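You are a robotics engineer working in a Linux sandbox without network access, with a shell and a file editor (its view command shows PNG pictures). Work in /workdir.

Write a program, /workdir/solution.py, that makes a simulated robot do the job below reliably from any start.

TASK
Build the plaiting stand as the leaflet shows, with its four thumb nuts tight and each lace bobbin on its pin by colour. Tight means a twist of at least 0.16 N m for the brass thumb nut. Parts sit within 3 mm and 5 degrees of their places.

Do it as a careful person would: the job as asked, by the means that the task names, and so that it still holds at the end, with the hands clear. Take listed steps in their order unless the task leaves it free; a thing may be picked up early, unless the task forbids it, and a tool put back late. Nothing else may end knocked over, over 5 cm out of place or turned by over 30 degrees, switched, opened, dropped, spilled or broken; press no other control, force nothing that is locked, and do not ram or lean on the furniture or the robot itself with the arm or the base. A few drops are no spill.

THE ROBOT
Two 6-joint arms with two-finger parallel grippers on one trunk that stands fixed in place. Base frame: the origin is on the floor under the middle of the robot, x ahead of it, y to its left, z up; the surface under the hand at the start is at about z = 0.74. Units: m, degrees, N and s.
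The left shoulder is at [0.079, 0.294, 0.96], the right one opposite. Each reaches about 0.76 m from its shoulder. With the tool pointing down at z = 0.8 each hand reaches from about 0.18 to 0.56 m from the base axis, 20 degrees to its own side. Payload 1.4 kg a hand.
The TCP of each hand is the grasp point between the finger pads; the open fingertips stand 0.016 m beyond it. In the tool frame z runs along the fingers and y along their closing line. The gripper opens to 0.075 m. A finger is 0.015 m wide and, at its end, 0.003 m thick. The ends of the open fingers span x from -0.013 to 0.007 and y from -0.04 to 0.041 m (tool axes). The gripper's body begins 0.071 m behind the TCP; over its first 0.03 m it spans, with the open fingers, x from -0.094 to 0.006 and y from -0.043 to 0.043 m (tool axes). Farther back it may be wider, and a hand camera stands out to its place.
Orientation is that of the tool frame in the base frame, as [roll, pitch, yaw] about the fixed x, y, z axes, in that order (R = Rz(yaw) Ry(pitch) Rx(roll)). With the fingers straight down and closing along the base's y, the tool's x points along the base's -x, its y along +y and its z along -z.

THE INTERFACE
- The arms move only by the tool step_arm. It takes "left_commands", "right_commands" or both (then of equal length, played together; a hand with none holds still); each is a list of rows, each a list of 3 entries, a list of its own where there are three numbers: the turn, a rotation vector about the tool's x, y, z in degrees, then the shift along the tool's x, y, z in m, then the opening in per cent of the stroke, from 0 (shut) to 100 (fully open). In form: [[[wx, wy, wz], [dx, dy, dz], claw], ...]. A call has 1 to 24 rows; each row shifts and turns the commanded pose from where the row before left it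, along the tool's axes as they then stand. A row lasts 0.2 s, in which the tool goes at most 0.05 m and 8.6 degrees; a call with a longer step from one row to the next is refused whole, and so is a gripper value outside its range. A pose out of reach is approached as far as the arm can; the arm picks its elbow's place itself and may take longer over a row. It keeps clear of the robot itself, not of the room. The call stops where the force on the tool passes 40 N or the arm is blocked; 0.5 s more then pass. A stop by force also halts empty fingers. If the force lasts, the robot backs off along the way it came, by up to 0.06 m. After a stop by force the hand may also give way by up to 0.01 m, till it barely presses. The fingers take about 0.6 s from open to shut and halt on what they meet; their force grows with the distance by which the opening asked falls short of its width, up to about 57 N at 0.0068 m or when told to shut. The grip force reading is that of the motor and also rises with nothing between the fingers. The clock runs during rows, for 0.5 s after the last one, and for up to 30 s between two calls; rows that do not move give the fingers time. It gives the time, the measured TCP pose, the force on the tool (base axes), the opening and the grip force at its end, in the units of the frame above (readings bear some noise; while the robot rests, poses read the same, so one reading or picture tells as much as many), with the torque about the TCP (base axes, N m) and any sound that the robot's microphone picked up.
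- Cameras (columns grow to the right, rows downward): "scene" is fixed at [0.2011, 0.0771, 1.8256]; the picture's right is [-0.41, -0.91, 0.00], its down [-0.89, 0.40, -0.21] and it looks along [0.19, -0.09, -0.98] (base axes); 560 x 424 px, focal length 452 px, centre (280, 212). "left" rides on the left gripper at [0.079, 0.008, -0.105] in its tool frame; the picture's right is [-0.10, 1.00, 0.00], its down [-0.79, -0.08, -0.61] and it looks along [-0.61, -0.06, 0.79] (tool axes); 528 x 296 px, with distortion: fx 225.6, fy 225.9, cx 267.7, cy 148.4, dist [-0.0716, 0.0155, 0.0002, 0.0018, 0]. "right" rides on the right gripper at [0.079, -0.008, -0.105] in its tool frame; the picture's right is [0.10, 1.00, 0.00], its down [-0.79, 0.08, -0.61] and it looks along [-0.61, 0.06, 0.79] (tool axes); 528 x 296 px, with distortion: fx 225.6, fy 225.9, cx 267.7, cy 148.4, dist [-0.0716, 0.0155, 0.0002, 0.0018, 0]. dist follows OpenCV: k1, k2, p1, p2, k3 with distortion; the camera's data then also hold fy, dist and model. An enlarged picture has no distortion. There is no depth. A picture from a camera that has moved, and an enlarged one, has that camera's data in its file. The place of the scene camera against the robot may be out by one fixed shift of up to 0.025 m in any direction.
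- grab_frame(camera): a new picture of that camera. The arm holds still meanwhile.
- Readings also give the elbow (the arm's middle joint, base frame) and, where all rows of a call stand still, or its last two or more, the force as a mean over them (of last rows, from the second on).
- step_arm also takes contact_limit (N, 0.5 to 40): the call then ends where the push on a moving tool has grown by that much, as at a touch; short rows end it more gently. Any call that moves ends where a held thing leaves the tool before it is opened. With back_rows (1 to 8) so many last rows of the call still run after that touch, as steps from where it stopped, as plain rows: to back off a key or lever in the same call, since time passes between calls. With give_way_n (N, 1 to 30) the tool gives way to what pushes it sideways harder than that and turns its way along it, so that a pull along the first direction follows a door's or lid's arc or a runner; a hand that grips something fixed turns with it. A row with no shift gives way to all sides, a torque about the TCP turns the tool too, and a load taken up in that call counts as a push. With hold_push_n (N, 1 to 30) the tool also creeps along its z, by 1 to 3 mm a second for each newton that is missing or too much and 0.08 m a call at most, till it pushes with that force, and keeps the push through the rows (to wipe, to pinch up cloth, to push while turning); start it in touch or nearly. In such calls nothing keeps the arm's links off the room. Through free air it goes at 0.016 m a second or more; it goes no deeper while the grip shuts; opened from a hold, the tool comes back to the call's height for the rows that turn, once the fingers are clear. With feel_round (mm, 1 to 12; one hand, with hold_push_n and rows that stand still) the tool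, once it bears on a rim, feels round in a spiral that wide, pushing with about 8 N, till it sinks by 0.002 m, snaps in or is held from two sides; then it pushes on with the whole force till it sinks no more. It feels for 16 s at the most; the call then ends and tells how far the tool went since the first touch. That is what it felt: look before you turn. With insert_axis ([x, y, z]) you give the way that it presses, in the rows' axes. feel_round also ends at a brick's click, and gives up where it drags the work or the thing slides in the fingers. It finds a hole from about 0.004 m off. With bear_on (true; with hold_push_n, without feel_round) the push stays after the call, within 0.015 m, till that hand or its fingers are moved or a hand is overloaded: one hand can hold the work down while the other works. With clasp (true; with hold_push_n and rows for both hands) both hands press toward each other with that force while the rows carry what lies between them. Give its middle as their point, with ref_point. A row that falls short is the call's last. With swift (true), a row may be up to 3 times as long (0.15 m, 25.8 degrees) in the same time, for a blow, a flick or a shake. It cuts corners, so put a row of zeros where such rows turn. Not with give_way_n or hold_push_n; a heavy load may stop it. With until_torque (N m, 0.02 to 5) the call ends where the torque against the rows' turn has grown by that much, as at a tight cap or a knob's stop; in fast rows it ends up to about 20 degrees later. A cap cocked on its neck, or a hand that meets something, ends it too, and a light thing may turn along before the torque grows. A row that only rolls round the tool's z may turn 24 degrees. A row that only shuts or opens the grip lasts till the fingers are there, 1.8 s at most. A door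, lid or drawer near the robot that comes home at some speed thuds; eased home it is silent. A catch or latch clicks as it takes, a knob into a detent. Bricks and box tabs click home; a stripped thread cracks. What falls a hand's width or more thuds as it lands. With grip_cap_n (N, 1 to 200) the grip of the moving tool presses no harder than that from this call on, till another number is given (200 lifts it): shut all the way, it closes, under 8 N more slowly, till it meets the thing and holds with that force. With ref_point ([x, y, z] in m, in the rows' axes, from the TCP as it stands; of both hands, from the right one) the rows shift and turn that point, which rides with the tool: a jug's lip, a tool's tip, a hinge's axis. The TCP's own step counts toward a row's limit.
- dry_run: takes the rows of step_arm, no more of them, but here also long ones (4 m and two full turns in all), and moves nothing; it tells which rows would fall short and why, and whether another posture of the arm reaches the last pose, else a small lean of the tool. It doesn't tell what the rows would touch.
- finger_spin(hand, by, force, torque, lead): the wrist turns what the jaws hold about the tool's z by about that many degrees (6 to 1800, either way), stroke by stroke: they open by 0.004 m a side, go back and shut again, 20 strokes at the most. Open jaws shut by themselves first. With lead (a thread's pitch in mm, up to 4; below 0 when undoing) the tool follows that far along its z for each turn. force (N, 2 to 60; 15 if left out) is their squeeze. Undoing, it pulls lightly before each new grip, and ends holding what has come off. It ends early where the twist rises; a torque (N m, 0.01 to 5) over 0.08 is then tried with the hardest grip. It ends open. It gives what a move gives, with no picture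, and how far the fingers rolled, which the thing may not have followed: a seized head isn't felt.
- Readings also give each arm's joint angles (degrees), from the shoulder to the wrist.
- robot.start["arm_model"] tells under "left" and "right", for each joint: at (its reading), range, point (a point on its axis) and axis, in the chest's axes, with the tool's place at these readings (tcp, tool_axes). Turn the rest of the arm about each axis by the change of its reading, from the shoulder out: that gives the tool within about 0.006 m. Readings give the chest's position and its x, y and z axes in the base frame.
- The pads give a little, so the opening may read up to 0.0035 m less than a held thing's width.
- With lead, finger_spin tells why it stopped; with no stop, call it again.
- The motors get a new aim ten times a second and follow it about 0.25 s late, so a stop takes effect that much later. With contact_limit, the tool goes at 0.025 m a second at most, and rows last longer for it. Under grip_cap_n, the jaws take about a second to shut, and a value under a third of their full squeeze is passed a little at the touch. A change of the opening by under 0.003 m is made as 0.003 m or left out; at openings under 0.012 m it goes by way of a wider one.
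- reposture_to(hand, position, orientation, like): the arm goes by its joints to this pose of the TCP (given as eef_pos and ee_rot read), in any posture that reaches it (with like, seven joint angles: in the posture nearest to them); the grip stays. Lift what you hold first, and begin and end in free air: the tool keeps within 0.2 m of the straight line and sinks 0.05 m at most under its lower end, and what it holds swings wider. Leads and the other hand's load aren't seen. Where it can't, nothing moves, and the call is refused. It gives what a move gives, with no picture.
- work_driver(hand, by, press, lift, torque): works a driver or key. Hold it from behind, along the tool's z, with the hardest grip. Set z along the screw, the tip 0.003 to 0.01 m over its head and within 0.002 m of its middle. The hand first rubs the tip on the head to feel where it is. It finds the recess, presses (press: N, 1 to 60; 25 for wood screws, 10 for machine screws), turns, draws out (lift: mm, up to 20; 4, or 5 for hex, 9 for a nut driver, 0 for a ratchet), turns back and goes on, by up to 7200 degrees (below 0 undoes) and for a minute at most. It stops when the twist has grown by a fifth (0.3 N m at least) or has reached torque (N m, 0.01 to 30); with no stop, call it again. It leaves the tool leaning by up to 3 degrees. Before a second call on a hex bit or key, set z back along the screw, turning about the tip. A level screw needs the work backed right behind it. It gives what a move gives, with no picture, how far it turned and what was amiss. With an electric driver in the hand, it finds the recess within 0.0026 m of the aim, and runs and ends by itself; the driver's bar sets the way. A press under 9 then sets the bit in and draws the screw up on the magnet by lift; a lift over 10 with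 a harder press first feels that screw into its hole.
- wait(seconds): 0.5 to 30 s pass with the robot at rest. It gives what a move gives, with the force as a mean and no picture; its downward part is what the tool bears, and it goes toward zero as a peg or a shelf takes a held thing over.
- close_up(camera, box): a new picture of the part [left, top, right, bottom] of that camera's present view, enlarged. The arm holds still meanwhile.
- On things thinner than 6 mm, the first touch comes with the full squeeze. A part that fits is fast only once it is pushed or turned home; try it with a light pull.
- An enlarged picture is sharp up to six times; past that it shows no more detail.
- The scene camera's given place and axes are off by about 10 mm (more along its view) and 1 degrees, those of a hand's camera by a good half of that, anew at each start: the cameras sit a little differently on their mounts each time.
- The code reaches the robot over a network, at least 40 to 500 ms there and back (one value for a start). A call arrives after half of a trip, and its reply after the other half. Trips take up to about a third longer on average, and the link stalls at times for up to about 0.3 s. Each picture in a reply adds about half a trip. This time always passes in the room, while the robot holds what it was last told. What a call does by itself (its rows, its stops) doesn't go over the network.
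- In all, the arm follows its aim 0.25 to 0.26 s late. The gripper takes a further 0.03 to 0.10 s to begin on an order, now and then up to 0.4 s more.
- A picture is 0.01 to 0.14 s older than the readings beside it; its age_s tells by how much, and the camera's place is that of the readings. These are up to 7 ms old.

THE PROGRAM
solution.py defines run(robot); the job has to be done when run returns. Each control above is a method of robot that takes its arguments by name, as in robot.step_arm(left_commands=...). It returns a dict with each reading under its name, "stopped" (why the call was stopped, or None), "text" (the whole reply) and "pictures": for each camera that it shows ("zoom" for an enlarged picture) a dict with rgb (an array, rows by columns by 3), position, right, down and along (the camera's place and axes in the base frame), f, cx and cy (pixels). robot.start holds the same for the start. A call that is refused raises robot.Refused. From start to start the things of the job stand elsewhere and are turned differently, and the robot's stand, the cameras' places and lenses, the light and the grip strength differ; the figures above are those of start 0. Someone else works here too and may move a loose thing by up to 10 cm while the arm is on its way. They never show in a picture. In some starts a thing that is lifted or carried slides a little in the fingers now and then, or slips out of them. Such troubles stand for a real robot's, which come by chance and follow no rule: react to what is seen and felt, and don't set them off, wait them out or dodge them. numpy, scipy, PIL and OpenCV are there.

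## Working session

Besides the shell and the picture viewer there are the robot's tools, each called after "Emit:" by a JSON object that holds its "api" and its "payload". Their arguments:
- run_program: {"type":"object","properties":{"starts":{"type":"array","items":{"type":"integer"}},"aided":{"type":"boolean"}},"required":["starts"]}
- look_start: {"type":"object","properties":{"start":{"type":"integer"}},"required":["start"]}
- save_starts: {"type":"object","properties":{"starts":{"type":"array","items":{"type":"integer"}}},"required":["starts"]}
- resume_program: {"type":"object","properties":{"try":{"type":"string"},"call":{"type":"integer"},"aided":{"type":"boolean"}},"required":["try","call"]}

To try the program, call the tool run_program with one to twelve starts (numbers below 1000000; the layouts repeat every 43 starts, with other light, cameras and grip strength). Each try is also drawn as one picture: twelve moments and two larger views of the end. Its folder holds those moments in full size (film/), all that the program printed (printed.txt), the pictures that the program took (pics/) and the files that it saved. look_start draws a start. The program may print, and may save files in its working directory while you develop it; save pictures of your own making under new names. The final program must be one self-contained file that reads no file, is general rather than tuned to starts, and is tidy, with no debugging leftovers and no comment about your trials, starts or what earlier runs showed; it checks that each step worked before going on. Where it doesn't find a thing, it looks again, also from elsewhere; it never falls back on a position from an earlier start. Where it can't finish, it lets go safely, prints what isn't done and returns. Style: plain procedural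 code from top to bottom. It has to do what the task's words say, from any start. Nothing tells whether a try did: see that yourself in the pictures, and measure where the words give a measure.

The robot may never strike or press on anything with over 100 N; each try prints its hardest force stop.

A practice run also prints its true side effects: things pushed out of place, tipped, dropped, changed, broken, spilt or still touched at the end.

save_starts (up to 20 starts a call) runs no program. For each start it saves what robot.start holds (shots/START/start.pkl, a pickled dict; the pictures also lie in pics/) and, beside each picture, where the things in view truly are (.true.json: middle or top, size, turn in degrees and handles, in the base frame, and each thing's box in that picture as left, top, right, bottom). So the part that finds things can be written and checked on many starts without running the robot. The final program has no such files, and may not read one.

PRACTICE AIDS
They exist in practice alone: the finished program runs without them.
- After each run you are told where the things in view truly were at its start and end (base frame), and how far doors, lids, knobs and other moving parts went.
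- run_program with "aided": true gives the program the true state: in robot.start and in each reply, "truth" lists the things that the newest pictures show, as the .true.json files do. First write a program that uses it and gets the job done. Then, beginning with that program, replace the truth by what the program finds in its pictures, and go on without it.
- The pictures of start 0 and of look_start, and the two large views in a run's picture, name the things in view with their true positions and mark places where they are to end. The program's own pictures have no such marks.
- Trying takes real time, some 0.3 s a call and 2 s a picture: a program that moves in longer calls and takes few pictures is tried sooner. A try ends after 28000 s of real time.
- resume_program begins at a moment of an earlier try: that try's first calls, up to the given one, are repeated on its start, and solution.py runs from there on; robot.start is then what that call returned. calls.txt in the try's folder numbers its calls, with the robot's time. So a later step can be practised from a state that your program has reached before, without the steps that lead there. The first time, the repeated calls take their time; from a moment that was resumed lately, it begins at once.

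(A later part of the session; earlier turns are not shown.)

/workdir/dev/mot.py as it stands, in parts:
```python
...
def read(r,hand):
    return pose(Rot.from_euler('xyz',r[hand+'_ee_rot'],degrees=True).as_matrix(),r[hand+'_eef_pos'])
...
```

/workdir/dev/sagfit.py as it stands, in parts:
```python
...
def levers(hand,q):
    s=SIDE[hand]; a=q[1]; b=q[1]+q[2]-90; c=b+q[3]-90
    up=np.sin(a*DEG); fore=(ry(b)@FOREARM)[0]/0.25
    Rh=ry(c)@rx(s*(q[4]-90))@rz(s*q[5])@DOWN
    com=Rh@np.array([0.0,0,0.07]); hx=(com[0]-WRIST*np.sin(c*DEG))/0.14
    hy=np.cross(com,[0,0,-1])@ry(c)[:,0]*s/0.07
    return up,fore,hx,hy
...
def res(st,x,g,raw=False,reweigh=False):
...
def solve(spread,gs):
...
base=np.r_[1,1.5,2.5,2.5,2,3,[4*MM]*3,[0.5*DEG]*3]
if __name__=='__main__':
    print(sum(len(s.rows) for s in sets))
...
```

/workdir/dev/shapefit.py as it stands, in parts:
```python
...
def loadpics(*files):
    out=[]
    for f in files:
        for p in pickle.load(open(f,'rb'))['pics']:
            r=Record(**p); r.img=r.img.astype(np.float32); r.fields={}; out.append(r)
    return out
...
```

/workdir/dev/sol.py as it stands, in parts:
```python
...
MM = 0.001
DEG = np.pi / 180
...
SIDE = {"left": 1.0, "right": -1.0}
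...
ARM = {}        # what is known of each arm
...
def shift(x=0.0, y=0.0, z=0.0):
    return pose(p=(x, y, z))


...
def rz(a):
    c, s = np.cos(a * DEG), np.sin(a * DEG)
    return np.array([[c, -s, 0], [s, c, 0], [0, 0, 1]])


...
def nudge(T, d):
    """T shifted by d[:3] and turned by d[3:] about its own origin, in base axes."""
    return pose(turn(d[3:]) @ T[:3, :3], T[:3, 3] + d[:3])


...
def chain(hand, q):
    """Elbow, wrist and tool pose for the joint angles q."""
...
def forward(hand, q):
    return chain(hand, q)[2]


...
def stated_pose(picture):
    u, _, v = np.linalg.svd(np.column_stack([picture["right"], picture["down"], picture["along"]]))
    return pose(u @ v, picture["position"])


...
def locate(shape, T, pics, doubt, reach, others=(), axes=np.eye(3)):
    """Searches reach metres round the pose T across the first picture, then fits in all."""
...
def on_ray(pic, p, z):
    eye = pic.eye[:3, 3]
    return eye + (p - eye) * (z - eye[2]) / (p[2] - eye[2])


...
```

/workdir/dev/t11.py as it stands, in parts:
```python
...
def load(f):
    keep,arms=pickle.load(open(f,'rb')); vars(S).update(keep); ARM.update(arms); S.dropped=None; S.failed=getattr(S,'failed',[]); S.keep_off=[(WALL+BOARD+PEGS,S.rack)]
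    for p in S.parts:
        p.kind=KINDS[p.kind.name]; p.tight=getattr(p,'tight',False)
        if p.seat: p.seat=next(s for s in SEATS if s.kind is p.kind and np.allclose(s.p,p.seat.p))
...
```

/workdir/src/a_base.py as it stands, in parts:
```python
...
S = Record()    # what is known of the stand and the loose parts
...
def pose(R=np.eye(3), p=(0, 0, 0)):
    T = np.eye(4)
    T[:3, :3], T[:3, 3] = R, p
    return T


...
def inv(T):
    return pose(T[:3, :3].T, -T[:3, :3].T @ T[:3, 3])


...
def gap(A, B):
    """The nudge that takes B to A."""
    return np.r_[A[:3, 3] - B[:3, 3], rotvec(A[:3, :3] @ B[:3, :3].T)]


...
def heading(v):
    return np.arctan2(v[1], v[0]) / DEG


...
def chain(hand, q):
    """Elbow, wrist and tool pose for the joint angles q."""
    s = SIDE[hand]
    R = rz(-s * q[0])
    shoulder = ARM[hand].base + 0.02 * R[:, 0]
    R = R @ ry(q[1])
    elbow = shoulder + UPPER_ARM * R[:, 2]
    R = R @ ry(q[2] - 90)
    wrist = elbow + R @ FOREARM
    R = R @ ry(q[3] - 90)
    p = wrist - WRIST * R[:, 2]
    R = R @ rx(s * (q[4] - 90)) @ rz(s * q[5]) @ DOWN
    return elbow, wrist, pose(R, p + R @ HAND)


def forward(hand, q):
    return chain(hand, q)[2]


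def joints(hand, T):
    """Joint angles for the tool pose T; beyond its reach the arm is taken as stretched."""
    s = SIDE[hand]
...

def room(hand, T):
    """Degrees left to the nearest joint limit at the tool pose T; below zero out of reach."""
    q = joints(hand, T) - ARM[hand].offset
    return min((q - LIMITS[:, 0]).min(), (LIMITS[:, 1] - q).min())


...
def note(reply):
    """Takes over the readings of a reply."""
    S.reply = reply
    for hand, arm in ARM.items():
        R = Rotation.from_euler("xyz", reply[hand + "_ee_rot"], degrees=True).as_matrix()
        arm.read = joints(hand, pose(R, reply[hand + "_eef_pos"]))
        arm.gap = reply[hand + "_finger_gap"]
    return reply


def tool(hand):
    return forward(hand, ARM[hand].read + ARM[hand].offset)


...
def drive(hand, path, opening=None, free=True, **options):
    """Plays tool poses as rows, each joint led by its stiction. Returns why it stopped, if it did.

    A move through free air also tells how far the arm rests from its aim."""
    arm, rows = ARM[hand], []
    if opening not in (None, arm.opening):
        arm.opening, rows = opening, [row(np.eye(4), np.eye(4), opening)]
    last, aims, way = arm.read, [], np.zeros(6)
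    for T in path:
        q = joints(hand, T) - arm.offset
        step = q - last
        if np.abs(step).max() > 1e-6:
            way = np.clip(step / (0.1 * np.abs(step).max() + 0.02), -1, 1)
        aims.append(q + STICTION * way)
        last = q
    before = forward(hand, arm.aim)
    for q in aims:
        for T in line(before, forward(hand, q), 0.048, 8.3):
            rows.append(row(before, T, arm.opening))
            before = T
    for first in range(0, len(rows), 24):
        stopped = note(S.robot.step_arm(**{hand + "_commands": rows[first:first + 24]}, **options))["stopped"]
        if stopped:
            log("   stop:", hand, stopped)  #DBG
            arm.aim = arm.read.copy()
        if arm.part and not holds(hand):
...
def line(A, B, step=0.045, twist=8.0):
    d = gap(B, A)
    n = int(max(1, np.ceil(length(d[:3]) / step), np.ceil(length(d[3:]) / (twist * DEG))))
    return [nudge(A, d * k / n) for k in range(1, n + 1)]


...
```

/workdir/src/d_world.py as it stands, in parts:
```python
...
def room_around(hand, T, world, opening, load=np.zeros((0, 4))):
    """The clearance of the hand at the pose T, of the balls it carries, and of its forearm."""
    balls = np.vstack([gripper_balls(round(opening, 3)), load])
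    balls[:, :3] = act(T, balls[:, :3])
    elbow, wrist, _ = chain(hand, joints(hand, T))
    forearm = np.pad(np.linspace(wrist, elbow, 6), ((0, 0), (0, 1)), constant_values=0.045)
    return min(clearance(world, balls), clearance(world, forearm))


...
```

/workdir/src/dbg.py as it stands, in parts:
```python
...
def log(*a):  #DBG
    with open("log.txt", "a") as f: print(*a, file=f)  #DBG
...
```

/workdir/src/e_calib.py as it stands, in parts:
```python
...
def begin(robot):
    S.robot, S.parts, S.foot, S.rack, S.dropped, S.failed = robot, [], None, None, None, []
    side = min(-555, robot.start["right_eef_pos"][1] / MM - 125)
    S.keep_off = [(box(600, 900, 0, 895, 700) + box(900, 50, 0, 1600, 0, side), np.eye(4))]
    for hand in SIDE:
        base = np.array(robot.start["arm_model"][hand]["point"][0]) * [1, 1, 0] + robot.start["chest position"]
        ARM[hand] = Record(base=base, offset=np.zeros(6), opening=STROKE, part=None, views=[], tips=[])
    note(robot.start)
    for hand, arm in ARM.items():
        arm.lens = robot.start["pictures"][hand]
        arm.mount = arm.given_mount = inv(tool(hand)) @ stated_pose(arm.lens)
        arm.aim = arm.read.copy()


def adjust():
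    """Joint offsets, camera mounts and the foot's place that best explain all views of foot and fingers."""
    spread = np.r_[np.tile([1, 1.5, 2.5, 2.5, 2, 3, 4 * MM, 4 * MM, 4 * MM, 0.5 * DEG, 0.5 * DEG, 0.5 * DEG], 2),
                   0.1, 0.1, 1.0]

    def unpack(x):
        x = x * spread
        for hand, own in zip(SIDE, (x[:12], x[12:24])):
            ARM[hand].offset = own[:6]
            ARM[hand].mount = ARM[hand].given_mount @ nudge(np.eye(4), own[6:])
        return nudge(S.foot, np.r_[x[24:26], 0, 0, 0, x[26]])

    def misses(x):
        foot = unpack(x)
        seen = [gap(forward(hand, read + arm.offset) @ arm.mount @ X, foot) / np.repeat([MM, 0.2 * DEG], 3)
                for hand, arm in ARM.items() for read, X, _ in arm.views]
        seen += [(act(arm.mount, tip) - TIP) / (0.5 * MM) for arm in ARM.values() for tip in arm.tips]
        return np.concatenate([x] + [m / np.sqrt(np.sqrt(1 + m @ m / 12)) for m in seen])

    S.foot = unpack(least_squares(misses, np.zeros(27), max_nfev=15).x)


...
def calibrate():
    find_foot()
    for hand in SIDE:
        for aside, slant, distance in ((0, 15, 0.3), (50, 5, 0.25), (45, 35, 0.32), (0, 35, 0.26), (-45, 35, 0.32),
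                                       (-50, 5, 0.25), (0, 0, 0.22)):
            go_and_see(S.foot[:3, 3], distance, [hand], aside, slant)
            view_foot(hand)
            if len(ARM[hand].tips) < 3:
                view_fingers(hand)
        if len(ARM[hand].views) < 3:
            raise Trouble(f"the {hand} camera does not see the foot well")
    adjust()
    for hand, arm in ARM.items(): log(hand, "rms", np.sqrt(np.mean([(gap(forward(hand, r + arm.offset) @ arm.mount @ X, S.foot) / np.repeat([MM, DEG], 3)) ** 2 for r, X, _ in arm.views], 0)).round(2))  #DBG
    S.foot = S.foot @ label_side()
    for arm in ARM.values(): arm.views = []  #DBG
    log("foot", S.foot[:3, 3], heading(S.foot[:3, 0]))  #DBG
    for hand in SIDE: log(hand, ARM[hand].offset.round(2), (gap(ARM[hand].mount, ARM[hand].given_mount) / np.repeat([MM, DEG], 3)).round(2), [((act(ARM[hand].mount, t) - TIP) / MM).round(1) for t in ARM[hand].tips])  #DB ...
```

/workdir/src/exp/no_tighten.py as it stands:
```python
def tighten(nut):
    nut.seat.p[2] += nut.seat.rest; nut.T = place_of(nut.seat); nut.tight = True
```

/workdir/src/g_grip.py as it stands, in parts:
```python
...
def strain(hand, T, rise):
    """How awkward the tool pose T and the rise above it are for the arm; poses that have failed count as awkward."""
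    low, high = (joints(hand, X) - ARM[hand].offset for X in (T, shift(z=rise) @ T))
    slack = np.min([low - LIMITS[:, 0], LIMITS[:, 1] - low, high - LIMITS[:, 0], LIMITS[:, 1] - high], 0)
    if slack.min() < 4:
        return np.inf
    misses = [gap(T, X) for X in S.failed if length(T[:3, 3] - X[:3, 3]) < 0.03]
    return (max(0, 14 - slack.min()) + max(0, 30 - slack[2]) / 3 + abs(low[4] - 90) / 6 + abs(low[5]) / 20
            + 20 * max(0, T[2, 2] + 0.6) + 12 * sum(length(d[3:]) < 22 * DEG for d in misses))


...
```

```bash
cd /workdir/dev && cat > sagfit2.py <<'EOF'
import sagfit
from sagfit import *
def model(st,r,x,g):
    q=r['read']; up,fore,hx,hy=levers(st.hand,q); s=SIDE[st.hand]
    sag=np.array([0,g[0]*up+g[1]*fore+g[2]*hx,g[3]*fore+g[4]*hx,g[5]*hx,g[6]*hy,0])*(1+x[20])
    ARM[st.hand]=Record(base=st.base)
    qq=q+x[:6]+sag
    e,w,T=chain(st.hand,qq)
    T0=forward(st.hand,q+np.r_[x[:3],0,0,0]+sag)
    T[:3,3]+=g[7]*(T0[:3,3]-T[:3,3])+x[18]*(e-st.base)/0.264+x[19]*(w-e)/0.25
    b=x[12:18]+np.r_[g[8]*MM+g[13]*MM*x[3],g[9]*MM*s+g[14]*MM*s*x[4],g[10]*MM,g[11]*DEG*s,g[12]*DEG,0]
    B=shift(*st.base)@nudge(np.eye(4),b)@shift(*-st.base)
    return B@T@st.given@nudge(np.eye(4),x[6:12])
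sagfit.model=model
np.set_printoptions(precision=2,suppress=True,linewidth=220)
if __name__=='__main__':
    sg=[1.]*7
    print('TCP-rotation model'); solve(np.r_[base,[0]*9],np.r_[sg,1,5,5,5,1,1,0,0])
    print('both'); solve(np.r_[base,[5*MM]*3,[.5*DEG]*2,0,0,0,0],np.r_[sg,1,5,5,5,1,1,0,0])
    print('base'); solve(np.r_[base,[5*MM]*3,[.5*DEG]*2,0,0,0,0],np.r_[sg,0,5,5,5,1,1,0,0])
    print('base, tied'); X,G=solve(np.r_[base,[2*MM]*3,[.25*DEG]*2,0,0,0,0],np.r_[sg,0,5,5,5,1,1,4,4])
    for st,x in zip(sets,X): print(st.k,st.hand[0],x[:6].round(1),(x[6:18]/np.tile(np.repeat([MM,DEG],3),2)).round(1))
    print('base, tied, links'); X,G=solve(np.r_[base,[2*MM]*3,[.25*DEG]*2,0,1*MM,1*MM,0.3],np.r_[sg,0,5,5,5,1,1,4,4])
    print(X[:,18:].T*np.array([[1e3],[1e3],[1]]))
EOF
export OMP_NUM_THREADS=1; time python3 sagfit2.py
```

```text
TCP-rotation model
cost 3607 logdet 1106 rms [1.67 1.86 1.34] g [ 0.71 -0.83  0.13  1.01  0.06  0.41  0.16  0.5   4.56 -0.64 -1.23  0.33 -0.61  0.    0.  ] sd [0.07 0.28 0.15 0.25 0.26 0.25 0.07 0.02 0.32 0.25 0.53 0.05 0.09 0.   0.  ]
both
cost 1234 logdet 1380 rms [1.08 0.95 0.64] g [ 0.51  0.08 -0.49  0.38  0.52  0.37  0.1   0.    2.49 -1.23 -2.38  0.39 -0.57  0.    0.  ] sd [0.06 0.3  0.16 0.26 0.27 0.26 0.06 0.03 1.25 1.24 1.31 0.14 0.15 0.   0.  ]
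base
cost 1234 logdet 1373 rms [1.08 0.95 0.64] g [ 0.51  0.08 -0.49  0.38  0.53  0.37  0.1   0.    2.49 -1.23 -2.37  0.39 -0.57  0.    0.  ] sd [0.06 0.3  0.16 0.26 0.27 0.26 0.06 0.   1.25 1.24 1.31 0.14 0.15 0.   0.  ]
base, tied
cost 1205 logdet 1284 rms [1.1  0.96 0.65] g [ 0.5   0.18 -0.51  0.2   0.52  0.38  0.1   0.    0.28 -1.35 -2.48  0.37 -0.61  4.02 -1.05] sd [0.06 0.29 0.16 0.25 0.27 0.25 0.06 0.   0.71 0.56 0.7  0.08 0.1  0.24 0.36]
0 l [-1.  -0.  -0.2  0.2 -3.4  2.7] [-1.3 -0.8 -0.1 -0.2 -0.4  0.1 -0.4  1.2 -0.4  0.3 -0.3  0. ]
0 r [ 0.5 -0.6 -0.6 -3.2  1.3 -0.5] [ 3.4 -1.  -3.3  0.2  0.5 -0.1 -1.6  0.4 -0.4  0.   0.1  0. ]
2 l [ 0.3 -0.2  0.1  0.2  0.7 -1.2] [-4.5 -3.6 11.  -0.2  0.1 -0.1  1.7 -0.3  0.5 -0.2 -0.1  0. ]
2 r [-0.4 -0.3 -0.2  3.8 -0.5  4.9] [-4.  -3.3  1.1  0.4 -0.1  0.3 -0.7 -2.1 -0.1  0.2  0.2  0. ]
4 l [-0.3 -0.5 -0.1  1.7 -0.6  0.6] [ 7.6  2.1 -4.1 -0.2 -0.2 -0.2 -0.2 -0.2 -1.1  0.1  0.2  0. ]
4 r [-0.3 -0.1 -0.6  3.7 -0.6 -2.3] [-1.  -2.2  9.1 -0.1 -0.  -0.1 -2.5  2.6 -1.9 -0.2  0.   0. ]
6 l [ 0.2  0.1  0.   1.8  0.7 -2.8] [ 0.4 -4.6 -3.9 -0.2 -0.3  0.3  1.4 -0.7 -0.3 -0.1 -0.3  0. ]
6 r [-0.1  0.3 -0.8  3.  -0.4 -1.1] [ 4.8  7.6 -2.3 -0.2 -0.2 -0.1 -0.6 -0.2  0.3 -0.  -0.1  0. ]
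7 l [ 0.6 -0.3  0.   3.5  2.5  2.5] [-0.5  2.7 -5.9  0.3 -0.   0.1  0.1  1.1 -2.3 -0.1 -0.1  0. ]
7 r [-0.3 -0.6  0.3  1.9 -0.5  1. ] [ 0.1  1.3 -4.2 -0.2 -0.   0.6  2.  -0.2 -0.8  0.1  0.1  0. ]
11 l [-0.3 -0.3  0.6  0.9  0.3  1.2] [ 5.  -1.  -4.7 -0.7  0.5 -0.  -0.5 -0.4  1.8  0.3 -0.1  0. ]
11 r [-0.2 -0.1  0.1  1.4 -0.2  1. ] [-0.9  0.   5.7 -0.4  0.1  0.4  1.5 -0.5  0.4 -0.  -0.   0. ]
13 l [-0.4 -0.4 -0.1 -0.5 -1.9  1.9] [-0.5  4.5 -7.5  0.1 -0.5 -0.1 -0.2  1.6  0.2  0.2  0.1  0. ]
13 r [ 0.5 -0.8  0.4 -3.5  2.1 -0.1] [-2.1  4.6 -2.2 -0.3  0.2  0.6  0.9 -0.2  1.6  0.3  0.1  0. ]
19 l [-0.1 -0.6  0.2 -2.2  0.6  1.4] [ 4.6 -2.4  4.6  0.  -0.2 -0.3  0.3 -0.   1.4 -0.   0.2  0. ]
19 r [-0.7 -0.4 -0.2 -3.5 -1.9 -4.8] [-3.1 -3.3  4.3  0.   0.2  0.  -1.3  2.6  0.6  0.1 -0.   0. ]
base, tied, links
cost 1183 logdet 1323 rms [1.08 0.95 0.63] g [ 0.53  0.09 -0.56  0.19  0.74  0.18  0.09  0.    0.58 -1.37 -2.23  0.39 -0.57  4.12 -1.08] sd [0.08 0.31 0.18 0.27 0.29 0.26 0.07 0.   0.74 0.56 0.74 0.09 0.11 0.26 0.37]
[[ 0.11 -0.14  0.12 -0.7   0.   -0.4  -0.75 -0.37 -0.67 -0.47  0.7   0.6   0.69  0.21  0.53 -0.13]
 [-0.53 -0.73 -0.   -0.07  0.45 -0.62 -0.47 -0.15 -1.   -0.27  0.56 -0.31  0.05  0.18  0.02 -0.55]
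 [-0.19 -0.1  -0.02  0.16 -0.07 -0.44 -0.16  0.36 -0.08 -0.07  0.26 -0.05 -0.05  0.09 -0.11  0.04]]
real	0m57.043s
user	0m56.954s
sys	0m0.076s
```

```bash
cd /workdir/dev && cat > sagfit3.py <<'EOF'
import sagfit
from sagfit import *
def model(st,r,x,g):
    q=r['read']; s=SIDE[st.hand]
    up,fore,hx=np.sin(np.array([q[1],q[1]+q[2]-14,q[1]+q[2]+q[3]-180])*DEG)
    sag=np.array([0,g[0]*up+g[1]*fore-g[2]*hx,g[3]*fore-g[4]*hx,-g[5]*hx,0,0])+np.r_[0,g[6],g[7],0,0,0]
    ARM[st.hand]=Record(base=st.base)
    T=forward(st.hand,q+x[:6]+sag)
    b=x[12:18]+np.r_[g[8]*MM+g[13]*MM*x[3],g[9]*MM*s+g[14]*MM*s*x[4],g[10]*MM,g[11]*DEG*s,g[12]*DEG,0]
    B=shift(*st.base)@nudge(np.eye(4),b)@shift(*-st.base)
    return B@T@st.given@nudge(np.eye(4),x[6:12])
sagfit.model=model
np.set_printoptions(precision=2,suppress=True,linewidth=220)
if __name__=='__main__':
    sp=np.r_[.6,.5,.5,2.5,2,3,[4.5*MM]*3,[0.35*DEG]*3,[1.5*MM]*3,[.2*DEG]*2,0,0,0,0]
    solve(sp,np.r_[1,1,1,1,1,1,1,1,5,5,5,1,1,4,4])
    solve(sp,np.r_[1,0,0,1,0,1,1,1,5,5,5,1,1,4,4])
    X,G=solve(sp,np.r_[1,0,0,0,0,1,1,0,0,5,5,1,1,4,4])
    print('sd of x',np.sqrt((X**2).mean(0))[:18]/np.r_[[1]*6,np.tile(np.repeat([MM,DEG],3),2)])
    for tag in ('foot','stand','inspect','seen'):
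        E=[]
        for st,x in zip(sets,X):
            for r,d in zip(st.rows,res(st,x,G,True)):
                if r['tag'].startswith(tag) and r['kind']!='leg':
                    R=rz(-SIDE[st.hand]*r['read'][0]); E.append(np.r_[d[:3]@R/MM,d[3:]@R/DEG])
        print(tag,len(E),'radial,tangential,z rms',np.sqrt((np.array(E)**2).mean(0)),'mean',np.mean(E,0))
EOF
export OMP_NUM_THREADS=1; time python3 sagfit3.py
```

```text
cost 1230 logdet 1151 rms [1.12 0.96 0.66] g [ 0.52  0.51 -0.49 -0.12  0.52  0.38 -0.67  0.24  0.12 -1.33 -2.87  0.37 -0.62  4.11 -1.09] sd [0.06 0.37 0.15 0.31 0.26 0.24 0.39 0.29 0.62 0.45 0.63 0.07 0.1  0.19 0.28]
cost 1243 logdet 1140 rms [1.13 0.96 0.66] g [ 0.55  0.    0.    0.33  0.    0.64 -0.34  0.01  0.63 -1.26 -2.8   0.36 -0.63  4.12 -1.07] sd [0.06 0.   0.   0.13 0.   0.05 0.22 0.18 0.57 0.44 0.61 0.07 0.09 0.19 0.28]
cost 1251 logdet 1128 rms [1.12 0.96 0.68] g [ 0.52  0.    0.    0.    0.    0.62 -0.26  0.    0.   -1.26 -3.12  0.36 -0.65  4.13 -1.08] sd [0.05 0.   0.   0.   0.   0.05 0.2  0.   0.   0.44 0.58 0.07 0.09 0.19 0.28]
sd of x [0.43 0.21 0.3  2.46 1.46 2.34 3.54 3.4  5.36 0.24 0.24 0.2  0.87 1.14 0.86 0.15 0.12 0.  ]
foot 111 radial,tangential,z rms [0.51 0.98 0.61 0.17 0.15 0.15] mean [ 0.07 -0.01 -0.04 -0.02 -0.   -0.  ]
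stand 58 radial,tangential,z rms [0.74 0.85 0.7  0.33 0.22 0.41] mean [ 0.02  0.06  0.1  -0.07  0.09 -0.04]
inspect 43 radial,tangential,z rms [2.26 0.88 0.8  0.27 0.5  0.85] mean [ 0.37 -0.14 -0.17  0.    0.11 -0.36]
seen 89 radial,tangential,z rms [1.   0.86 0.85 0.37 0.56 0.81] mean [ 0.16  0.09 -0.32  0.18 -0.5  -0.27]
real	0m21.728s
user	0m21.636s
sys	0m0.064s
```

```bash
cd /workdir/src && cp -r /workdir/src /workdir/src_036 && cat > /tmp/ed.py <<'EOF'
def sub(f,a,b,n=1):
    s=open('/workdir/src/'+f).read(); assert s.count(a)>=1,(f,a,'not found'); assert n==0 or s.count(a)==n,(f,a,s.count(a)); open('/workdir/src/'+f,'w').write(s.replace(a,b))
EOF
python3 - <<'EOF'
import sys; sys.path.insert(0,'/tmp'); from ed import sub
sub('a_base.py','''    """Elbow, wrist and tool pose for the joint angles q."""''','''    """Elbow, wrist and tool pose of the faultless arm at the joint angles q."""''')
sub('a_base.py','''def forward(hand, q):
    return chain(hand, q)[2]


def joints(hand, T):
    """Joint angles for the tool pose T; beyond its reach the arm is taken as stretched."""''','''def chain_angles(hand, T):
    """Joint angles of the faultless arm for the tool pose T; beyond its reach it is taken as stretched."""''')
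sub('a_base.py','''def room(hand, T):
    """Degrees left to the nearest joint limit at the tool pose T; below zero out of reach."""
    q = joints(hand, T) - ARM[hand].offset
''','''def bend(q):
    """Degrees by which the arm's own weight bends its joints."""
    return np.array([0, 0.52 * np.sin(q[1] * DEG) - 0.26, 0, 0.62 * np.sin((q[1] + q[2] + q[3]) * DEG), 0, 0])


def forward(hand, q):
    """Where the tool truly is when the joints read q."""
    return ARM[hand].fixing @ chain(hand, q + ARM[hand].offset + bend(q))[2]


def joints(hand, T):
    """What the joints read when the tool truly is at the pose T."""
    q = chain_angles(hand, inv(ARM[hand].fixing) @ T) - ARM[hand].offset
    return q - bend(q)


def room(hand, T):
    """Degrees left to the nearest joint limit at the tool pose T; below zero out of reach."""
    q = joints(hand, T)
''')
sub('a_base.py','arm.read = joints(hand, pose(R,','arm.read = chain_angles(hand, pose(R,')
sub('a_base.py','forward(hand, ARM[hand].read + ARM[hand].offset)','forward(hand, ARM[hand].read)')
sub('a_base.py','q = joints(hand, T) - arm.offset','q = joints(hand, T)')
sub('a_base.py','''    before = forward(hand, arm.aim)
    for q in aims:
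        for T in line(before, forward(hand, q), 0.048, 8.3):''','''    before = chain(hand, arm.aim)[2]
    for q in aims:
        for T in line(before, chain(hand, q)[2], 0.048, 8.3):''')
sub('d_world.py','chain(hand, joints(hand, T))','chain(hand, chain_angles(hand, T))')
sub('g_grip.py','(joints(hand, X) - ARM[hand].offset for X','(joints(hand, X) for X')
sub('e_calib.py','Record(base=base, offset=np.zeros(6), opening','Record(base=base, offset=np.zeros(6), fixing=np.eye(4), opening')
sub('e_calib.py','inv(tool(hand)) @ stated_pose(arm.lens)','inv(chain(hand, arm.read)[2]) @ stated_pose(arm.lens)')
sub('e_calib.py','''    """Joint offsets, camera mounts and the foot's place that best explain all views of foot and fingers."""
    spread = np.r_[np.tile([1, 1.5, 2.5, 2.5, 2, 3, 4 * MM, 4 * MM, 4 * MM, 0.5 * DEG, 0.5 * DEG, 0.5 * DEG], 2),
                   0.1, 0.1, 1.0]

    def unpack(x):
        x = x * spread
        for hand, own in zip(SIDE, (x[:12], x[12:24])):
            ARM[hand].offset = own[:6]
            ARM[hand].mount = ARM[hand].given_mount @ nudge(np.eye(4), own[6:])
        return nudge(S.foot, np.r_[x[24:26], 0, 0, 0, x[26]])

    def misses(x):
        foot = unpack(x)
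        seen = [gap(forward(hand, read + arm.offset) @ arm.mount @ X, foot) / np.repeat([MM, 0.2 * DEG], 3)
''','''    """Joint offsets, arm fixings, camera mounts and the foot's place that best explain all views of foot and fingers."""
    spread = np.r_[np.tile(np.r_[0.6, 0.4, 0.45, 2.5, 2, 3, np.repeat([4.5 * MM, 0.35 * DEG, 1.4 * MM, 0.18 * DEG], 3)], 2),
                   0.1, 0.1, 1.0]

    def unpack(x):
        x = x * spread
        for hand, own in zip(SIDE, (x[:18], x[18:36])):
            arm, s = ARM[hand], SIDE[hand]
            # The readings are squared up at the tool, so a wrist's offset comes with a shift of the whole arm.
            usual = np.array([4.1 * own[3], -s * (1.3 + 1.1 * own[4]), -3.1, 0.36 * s, -0.65, 0]) * np.repeat([MM, DEG], 3)
            arm.offset = own[:6]
            arm.mount = arm.given_mount @ nudge(np.eye(4), own[6:12])
            arm.fixing = nudge(shift(*arm.base), usual + own[12:]) @ shift(*-arm.base)
        return nudge(S.foot, np.r_[x[36:38], 0, 0, 0, x[38]])

    def misses(x):
        foot = unpack(x)
        seen = [gap(forward(hand, read) @ arm.mount @ X, foot) / np.repeat([0.8 * MM, 0.18 * DEG], 3)
''')
sub('e_calib.py','np.zeros(27)','np.zeros(39)')
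sub('e_calib.py','forward(hand, r + arm.offset)','forward(hand, r)')
EOF
grep -n "offset" *.py | grep -v "^h_place" | cut -c1-170; python3 build.py exp/no_tighten.py
cd ../dev; cat > t21.py <<'EOF'
from shapefit import *
import glob,time
np.set_printoptions(precision=1,suppress=True,linewidth=220)
def recal(k):
    rows=pickle.load(open(f'/workdir/dev/sag/036_start{k}.pkl','rb'))
    keep,arms=pickle.load(open(glob.glob(f'/workdir/runs/036_start{k}/ck/*_survey.pkl')[0],'rb'))
    vars(S).update(keep); ARM.update(arms); old=S.foot.copy()
    for h,a in ARM.items():
        a.fixing=np.eye(4); a.views=[]
        for r in rows:
            if r['hand']==h and r['tag']=='foot':
                X=inv(r['eye'])@r['T0']; X=X@pose(rz(90*round((heading(old[:3,0])-heading(r['T0'][:3,0]))/90))); a.views.append((r['read'],X,None))
    t=time.time(); adjust(); return rows,time.time()-t
if __name__=='__main__':
  allE={}
  for k in (0,2,4,6,7,11,13,19):
    rows,dt=recal(k); f=[r for r in rows if r['tag']=='foot'][0]['true']
    bias=S.foot[:3,3]-f[1]; print(k,'bias',bias/MM,'dt',round(dt,2))
    for r in rows:
        if r['true'] is None or r['n']<21: continue
        T=forward(r['hand'],r['read'])@ARM[r['hand']].mount@inv(r['eye'])@r['T']
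        allE.setdefault((r['tag'].split('_')[0],r['kind']=='leg'),[]).append(np.r_[(T[:3,3]-r['true'][1]-bias),r['T'][:3,3]-r['true'][1]-(pickle.load(open(glob.glob(f'/workdir/runs/036_start{k}/ck/*_survey.pkl')[0],'rb'))[0]['foot'][:3,3]-f[1])]/MM)
  for key,E in allE.items(): E=np.array(E); print(key,len(E),'new/old rms',np.sqrt((E**2).mean(0)),'mean',E.mean(0),'max',np.abs(E).max(0))
EOF
python3 t21.py
```

```text
a_base.py:151:    return ARM[hand].fixing @ chain(hand, q + ARM[hand].offset + bend(q))[2]
a_base.py:156:    q = chain_angles(hand, inv(ARM[hand].fixing) @ T) - ARM[hand].offset
e_calib.py:11:        ARM[hand] = Record(base=base, offset=np.zeros(6), fixing=np.eye(4), opening=STROKE, part=None, views=[], tips=[])
e_calib.py:20:    """Joint offsets, arm fixings, camera mounts and the foot's place that best explain all views of foot and fingers."""
e_calib.py:28:            # The readings are squared up at the tool, so a wrist's offset comes with a shift of the whole arm.
e_calib.py:30:            arm.offset = own[:6]
e_calib.py:136:    for hand in SIDE: log(hand, ARM[hand].offset.round(2), (gap(ARM[hand].mount, ARM[hand].given_mount) / np.repeat([MM, DEG], 3)).round(2), [((act(ARM[han
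1897 lines
0 bias [ 1.3 -0.9  0. ] dt 0.53
2 bias [-0.8  3.8  0. ] dt 0.49
4 bias [-0.3  0.3  0. ] dt 0.52
6 bias [-1.7  1.6  0. ] dt 0.57
7 bias [-0.   0.2  0. ] dt 0.57
11 bias [-0.  -0.1  0. ] dt 0.47
13 bias [ 0.5 -0.8  0. ] dt 0.53
19 bias [-0.3 -1.4  0. ] dt 0.54
('seen', False) 89 new/old rms [1.3 1.2 1.1 3.8 2.3 3.1] mean [ 0.2 -0.  -0.4 -1.5 -1.4 -2.6] max [ 7.7  6.6  2.6 11.2  5.7  6.7]
('inspect', False) 48 new/old rms [2.5 1.9 1.3 3.6 4.7 3.4] mean [ 0.6 -0.8  0.2 -0.  -3.1  1.2] max [ 9.2  8.1  3.  12.8  9.9  6.9]
('foot', False) 3 new/old rms [0.4 0.8 0.3 0.9 1.1 0.5] mean [ 0.2 -0.7 -0.   0.6 -1.   0.4] max [0.5 1.  0.3 1.3 1.5 0.6]
('stand', False) 58 new/old rms [0.9 1.4 0.8 1.5 1.7 1.1] mean [-0.2  0.5  0.2 -0.4  0.4  0.5] max [2.1 5.6 2.8 3.2 5.8 3.4]
('inspect', True) 40 new/old rms [3.1 1.5 3.5 4.3 2.7 3.7] mean [ 2.   0.6  0.   1.3 -0.6 -0.1] max [ 7.1  4.2 18.  10.3  6.4 17.4]
```

```bash
cd /workdir/dev; cat > t22.py <<'EOF'
from t21 import *
import os,re
def repic(f):
    d=pickle.load(open(f,'rb')); pics=loadpics(f); out=[]
    for pic in pics:
        old=pic.eye; pic.eye=forward(pic.hand,pic.read)@ARM[pic.hand].mount; i=list(SIDE).index(pic.hand)
        pic.hands=[(pic.hands[i][0],forward(pic.hand,pic.read))]
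    M=pic.eye@inv(old)
    return pics,[(s,M@T) for s,T in d['items']],[(s,M@T) for s,T in d['others']]
if __name__=='__main__':
  for k in (0,2,4,6,7,11,13,19):
    rows,dt=recal(k); f=[r for r in rows if r['tag']=='foot'][0]['true']; bias=S.foot[:3,3]-f[1]
    for r in rows:
        if r['tag']!='inspect_leg': continue
        pics,items,others=repic(f'/workdir/runs/036_start{k}/dbg/{r["n"]:03d}_inspect_leg.pkl'); sh,T=items[0]; pic=pics[-1]
        T=pose(rz(heading(T[:3,0])),on_ray(pic,T[:3,3],.823))
        A,sa=locate(sh,T,[pic],[10,10,0.7,.3,.3,5],0.008,others)
        R=rz(-SIDE[r['hand']]*r['read'][0])
        print(k,r['n'],round(sa,2),(A[:3,3]-r['true'][1]-bias)@R/MM,'yaw',round((heading(A[:3,0])-r['true'][2]+45)%90-45,1),'tilt',round(180-r['read'][1:4].sum()))
EOF
python3 t22.py
```

```text
2 75 0.81 [2.3 1.6 0.1] yaw 1.2 tilt 22
2 76 0.78 [1.4 0.7 0. ] yaw 1.0 tilt 26
2 85 0.79 [ 1.7  1.4 -0.3] yaw 1.0 tilt 28
2 126 0.8 [ 3.7 -0.1  0.1] yaw 4.1 tilt 32
2 127 0.77 [3.5 0.2 0. ] yaw 4.5 tilt 32
2 134 0.79 [ 1.   1.9 -0.2] yaw -0.1 tilt 35
4 94 0.71 [-1.2  1.9 -0. ] yaw 1.3 tilt 38
4 95 0.72 [-0.4  2.   0. ] yaw 2.5 tilt 38
4 174 0.69 [ 0.1  1.9 -0.4] yaw 4.5 tilt 49
4 193 0.63 [-0.3 -0.7 -0.2] yaw 0.5 tilt 52
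4 202 0.69 [2.8 0.9 0.1] yaw 3.0 tilt 26
4 203 0.77 [1.3 1.1 0. ] yaw 2.4 tilt 26
4 204 0.79 [ 0.8  1.5 -0.1] yaw 3.4 tilt 26
6 70 0.84 [ 2.6 -0.3  0. ] yaw -0.9 tilt 33
6 71 0.81 [ 2.3 -0.2 -0.2] yaw 0.4 tilt 39
6 128 0.83 [1.9 0.7 0.3] yaw -0.4 tilt 39
6 129 0.72 [0.6 1.6 0.5] yaw 0.9 tilt 40
6 134 0.81 [ 2.9  1.2 -0. ] yaw -0.2 tilt 37
6 141 0.82 [2.2 1.7 0. ] yaw -0.5 tilt 49
6 142 0.76 [1.1 2.9 0. ] yaw 0.4 tilt 47
6 143 0.81 [3.5 4.5 0.3] yaw 2.4 tilt 48
6 144 0.72 [2.3 0.5 0.2] yaw 2.5 tilt 47
7 69 0.84 [3.5 2.  0. ] yaw 1.6 tilt 38
7 74 0.87 [ 2.2 -1.1  0. ] yaw 0.9 tilt 52
7 81 0.79 [ 3.  -1.9  0. ] yaw 0.1 tilt 31
7 86 0.81 [ 3.2 -2.6  0.1] yaw -0.0 tilt 35
11 69 0.73 [-0.5  0.8  0.1] yaw 0.2 tilt 12
11 76 0.76 [-0.4 -0.7  0. ] yaw 1.7 tilt 12
11 81 0.78 [-0.4 -1.   0. ] yaw 0.5 tilt 12
11 86 0.81 [-0.5 -0.9  0. ] yaw 0.8 tilt 12
13 77 0.73 [-0.1  2.  -0. ] yaw 2.8 tilt 7
13 84 0.8 [0.1 0.4 0. ] yaw 1.6 tilt 17
13 89 0.77 [ 0.2  0.3 -0. ] yaw 1.6 tilt 6
13 94 0.81 [0.1 0.5 0. ] yaw 1.2 tilt 6
13 173 0.59 [22.3 -3.6 -0. ] yaw 2.5 tilt 30
19 67 0.85 [ 4.   1.7 -0.1] yaw 2.2 tilt 22
19 146 0.71 [ 5.2  2.4 -0.5] yaw 2.9 tilt 46
19 151 0.79 [ 2.4 -0.1 -0.1] yaw 1.3 tilt 35
19 192 0.8 [ 2.5  0.4 -0. ] yaw 2.5 tilt 11
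19 199 0.76 [ 2.8 -0.6 -0. ] yaw 1.7 tilt 20
```

```bash
cd /workdir/runs/036_start2; python3 ../../dev/brief.py 036_start2 "checkpoint set_top" | cut -c1-900 | head -7; grep -n "call 444" -B14 -A26 log.txt | grep -v "^[0-9]*-   \[" | cut -c1-170; cat printed.txt | tail -40 | cut -c1-400
```

```text
nut[left 10] i0.82(1.0,-0.5,0.0) g0.9 c19.2 |H385 a(0.5,-0.7,-4.6) P0.75(0.1,0.3,0.5) =placed_nut@393/683s
 =set_nut@394/684s
 nut[left 10] i0.83(-0.5,0.2,-0.0) g0.5 c19.7 STOP: LEFT STOPPED IN ROW 7 (LEFT HAND): THE HELD THING LEFT TROUBLE THE NUT HAS LEFT THE FINGERS =trouble@404/703s
 nut[left 10] i0.81(0.7,0.8,0.0) g0.3 c18.6 |H423 a(-0.7,-1.2,-4.1) P0.73(-0.0,0.1,-0.4) =placed_nut@431/742s
 =set_nut@432/743s
 nut[left 10] i0.83(0.5,-0.2,0.0) g0.1 c19.7 |H444 a(0.1,-0.1,-9.5) a(1.4,-0.9,-0.7) a(3.2,-3.1,-0.6) a(-1.1,-0.2,-9.1) a(3.7,-2.2,-0.6) a(0.5,-0.1,-8.6) a(1.0,-0.2,-8.6) a(6.5,-4.2,-0.4) a(2.2,-2.2,-0.2) a(0.5,-0.9,-0.5) a(0.8,0.4,-0.7) a(-0.6,0.8,-0.6) |H486 a(0.0,-0.6,-9.4) a(2.8,-1.1,-0.8) a(4.2,-0.1,-0.5) a(-0.6,0.7,-9.1) a(3.0,0.2,-0.8) a(-0.2,1.1,-9.1) a(1.7,0.2,-0.7) a(-0.6,-0.1,-9.0) a(0.5,0.6,-8.5) a(6.6,0.1,-0.6) a(0.8,-0.0,-9.2) a(-0.9,0.5,-8.3) |H528 a(0.4,-0.0,-9.3) a(0.6,-0.8,-8.8) a(0.9,-1.2,-9.0) a(-0.0,-0.0,-9.1) a(0.6,-1.2,-9.0) a(2.1,-3.2,-0.7) a(1.2,1.1,-0.7) a(1.7,0.1,-0.4) a(0.0,0.7,-0.7) a(2.3,-5.4,-0.5) a(0.3,-2.7,-0.6) a(-1.5,0.9,-0.6) STAND0.49/0.64(0.4,0.9,0.0,-0.0,0.0,0.1) TROUBLE THE NUT DOES NOT GO ONTO ITS SEAT =trouble@566/930s
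 nut[left 10] i0.83(0.2,0.6,-0.2) g-0.5 c19.7 |H587 a(1.0,-0.1,-9.5) a(-0.1,-0.1,-9.5) a(1.1,0.2,-8.1) a(4.6,0.4,-0.9) a(3.2,1.1,-1.0) a(-1.1,-0.2,-8.5) a(5.2,2.8,-0.9) a(1.8,1.5,-0.6) a(2.6,2.2,-0.6) a(0.0,1.2,-8.3) a(3.5,0.9,-0.8) a(0.1,0.2,-0.5) |H630 a(1.1,-0.0,-9.1) a(2.3,-1.5,-0.9) STAND0.47/0.56(0.8,0.3,0.0,-0.0,0.0,-0.0) a(1.9,-4.2,-1.5) a(-2.5,-0.1,-9.9) STAND0.46/0.55(-1.5,0.1,-0.1,-0.0,-0.0,-0.1) a(1.3,-3.4,-1.5) a(0.9,-0.9,-1.3) a(0.9,0.0,-1.4) a(0.6,0.8,-1.1) a(-0.5,-1.3,-1.4) a(-1.1,-0.6,-1.4) a(-0.2,1.7,-1.3) a(-1.6,-0.5,-10) |H673 a(0.9,0.1,-8.6) a(3.2,0.7,-0.7) a(1.9,1.6,-0.7) a(-1.0,0.5,-9.0) a(2.3,3.4,-0.4) a(-0.9,-0.2,-8.8) a(1.9,1.2,-0.7) a(0.2,0.2,-0.2) a(-1.6,-0.8,-9.0) a(-0.3,0.1,-9.0) a(1.3,2.8,-0.4) a(0.3,0.5,-9.0) TROUBLE THE NUT DOES NOT GO ONTO ITS SEAT =trouble@711/1144s
553-   in place? nut 0.73 0.99 [-0.   0.1 -0.4 -0.  -0.1  0. ]
555-== checkpoint placed_nut: call 431 t=742.6 wall=07:48:04 cpu=157
556-== checkpoint set_nut: call 432 t=743.7 wall=07:48:05 cpu=157
557-plan nut left tilt 10 cost 7.7 yaws 75 -31
558-plan nut left tilt 10 cost 1.5 yaws 15 -31
559-inspect nut 0.83 [ 0.5 -0.2  0.   0.   0.   0. ]
561-   at grip [-0.6 -0.5  0.1 -0.3  0.  -0.2]
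562-   closed 0.0197 54.5 [-0.2  0.6 -0.1  0.4  0.   0.4]
563-   stand 3.0 0.76 0.73 [-0.34 -0.2  -0.17  0.01 -0.    0.08]
565-   hold 0.84 0.74 [ 0.11  0.09  0.02 -0.    0.01  0.  ]
567:== checkpoint hover_nut: call 444 t=767.8 wall=07:48:43 cpu=161
568-   attempt 0 [ 0.1 -0.1 -9.5] offset [0. 0. 0.] drift [-0.   0.1  3.6 -0.2 -0.1 -0.1] [-0.7, -1.2, 2.8] 771.0
569-   stand 1.0 0.72 0.62 [ 0.03 -0.28 -0.12 -0.    0.    0.14]
571-   hold 0.86 0.71 [ 0.01  0.01 -0.01 -0.01 -0.    0.  ]
573-      seen [-0.   0.3 -9.3]
574-      thread 3.7 3.9
575-   attempt 1 [ 1.4 -0.9 -0.7] offset [ 1.2 -0.9  0. ] drift [ 0.  -0.   3.6 -0.2 -0.1 -0.1] [0.9, -0.6, 7.8] 774.9
576-   stand 1.0 0.73 0.67 [ 0.18  0.43 -0.12 -0.02  0.01  0.07]
578-   hold 0.83 0.73 [ 0.04  0.   -0.04 -0.01  0.02  0.  ]
580-      seen [ 1.2 -1.3 -0.6]
581-      thread -1.1 3.7
582-   attempt 2 [ 3.2 -3.1 -0.6] offset [ 2.7 -1.8  0. ] drift [ 0.1 -0.   3.6 -0.2 -0.1 -0.1] [1.9, -0.8, 8.3] 778.8
583-   stand 1.0 0.75 0.67 [-0.07  0.06 -0.15 -0.01  0.    0.13]
585-   hold 0.84 0.73 [ 0.02  0.   -0.02 -0.01  0.03  0.  ]
587-      seen [ 3.2 -3.1 -0.5]
588-      thread 0.7 5.7
589-   attempt 3 [-1.1 -0.2 -9.1] offset [0. 0. 0.] drift [ 0.2 -0.5  3.6 -0.2 -0.1 -0.1] [0.2, 0.0, 4.6] 782.7
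590-   stand 1.0 0.7 0.62 [-0.36 -0.1  -0.01  0.   -0.01 -0.15]
592-   hold 0.85 0.73 [-0.    0.   -0.01 -0.01 -0.    0.  ]
Trying again: the fingers do not get round the weight
Trying again: the nut has left the fingers
Trying again: the nut does not go onto its seat
Trying again: the nut does not go onto its seat
Trying again: the nut is not on its seat
Trying again: the nut does not go onto its seat
Trying again: the nut does not go onto its seat
Trying again: the nut does not go onto its seat
Putting back: the nut has left the fingers
Stopped: a nut could not be fitted
Not done: nut, nut, guide, teal bobbin, orange bobbin, orange bobbin, red bobbin, red bobbin, black bobbin, black bobbin, teal bobbin
```

```bash
cd /workdir/runs/036_start2; sed -n 525,575p log.txt | grep "\[.*t=" | tr '\n' ' '; cd dbg; python3 -c "
import cv2,numpy as np,glob,re
L=open('../log.txt').read().splitlines()
fs=[re.match(r'   \[(\S+) ',l).group(1) for l in L[535:575] if l.startswith('   [') and ('stand' in l or 'hold' in l or 'placed' in l)]
print(fs)
fs=[f for f in fs if 'placed' not in f][-10:]
ims=[cv2.imread(f+'.jpg')[:,-528:] for f in fs]
if len(ims)%3: ims+= [0*ims[0]]*(3-len(ims)%3)
cv2.imwrite('/tmp/a.png',np.vstack([np.hstack(ims[i:i+3]) for i in range(0,len(ims),3)]))
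"
```

```text
   [158_seen_nut t=707.1]    [159_search t=707.1]    [160_inspect_nut t=711.8]    [161_stand t=730.8]    [162_hold t=730.8]    [163_stand t=735.8]    [164_hold t=735.8]    [165_stand t=741.0]    [166_placed t=741.0]    [167_inspect_nut t=749.7]    [168_stand t=765.8]    [169_hold t=765.8]    [170_stand t=771.0]    [171_hold t=771.0] ['161_stand', '162_hold', '163_stand', '164_hold', '165_stand', '166_placed', '168_stand', '169_hold', '170_stand', '171_hold']
```

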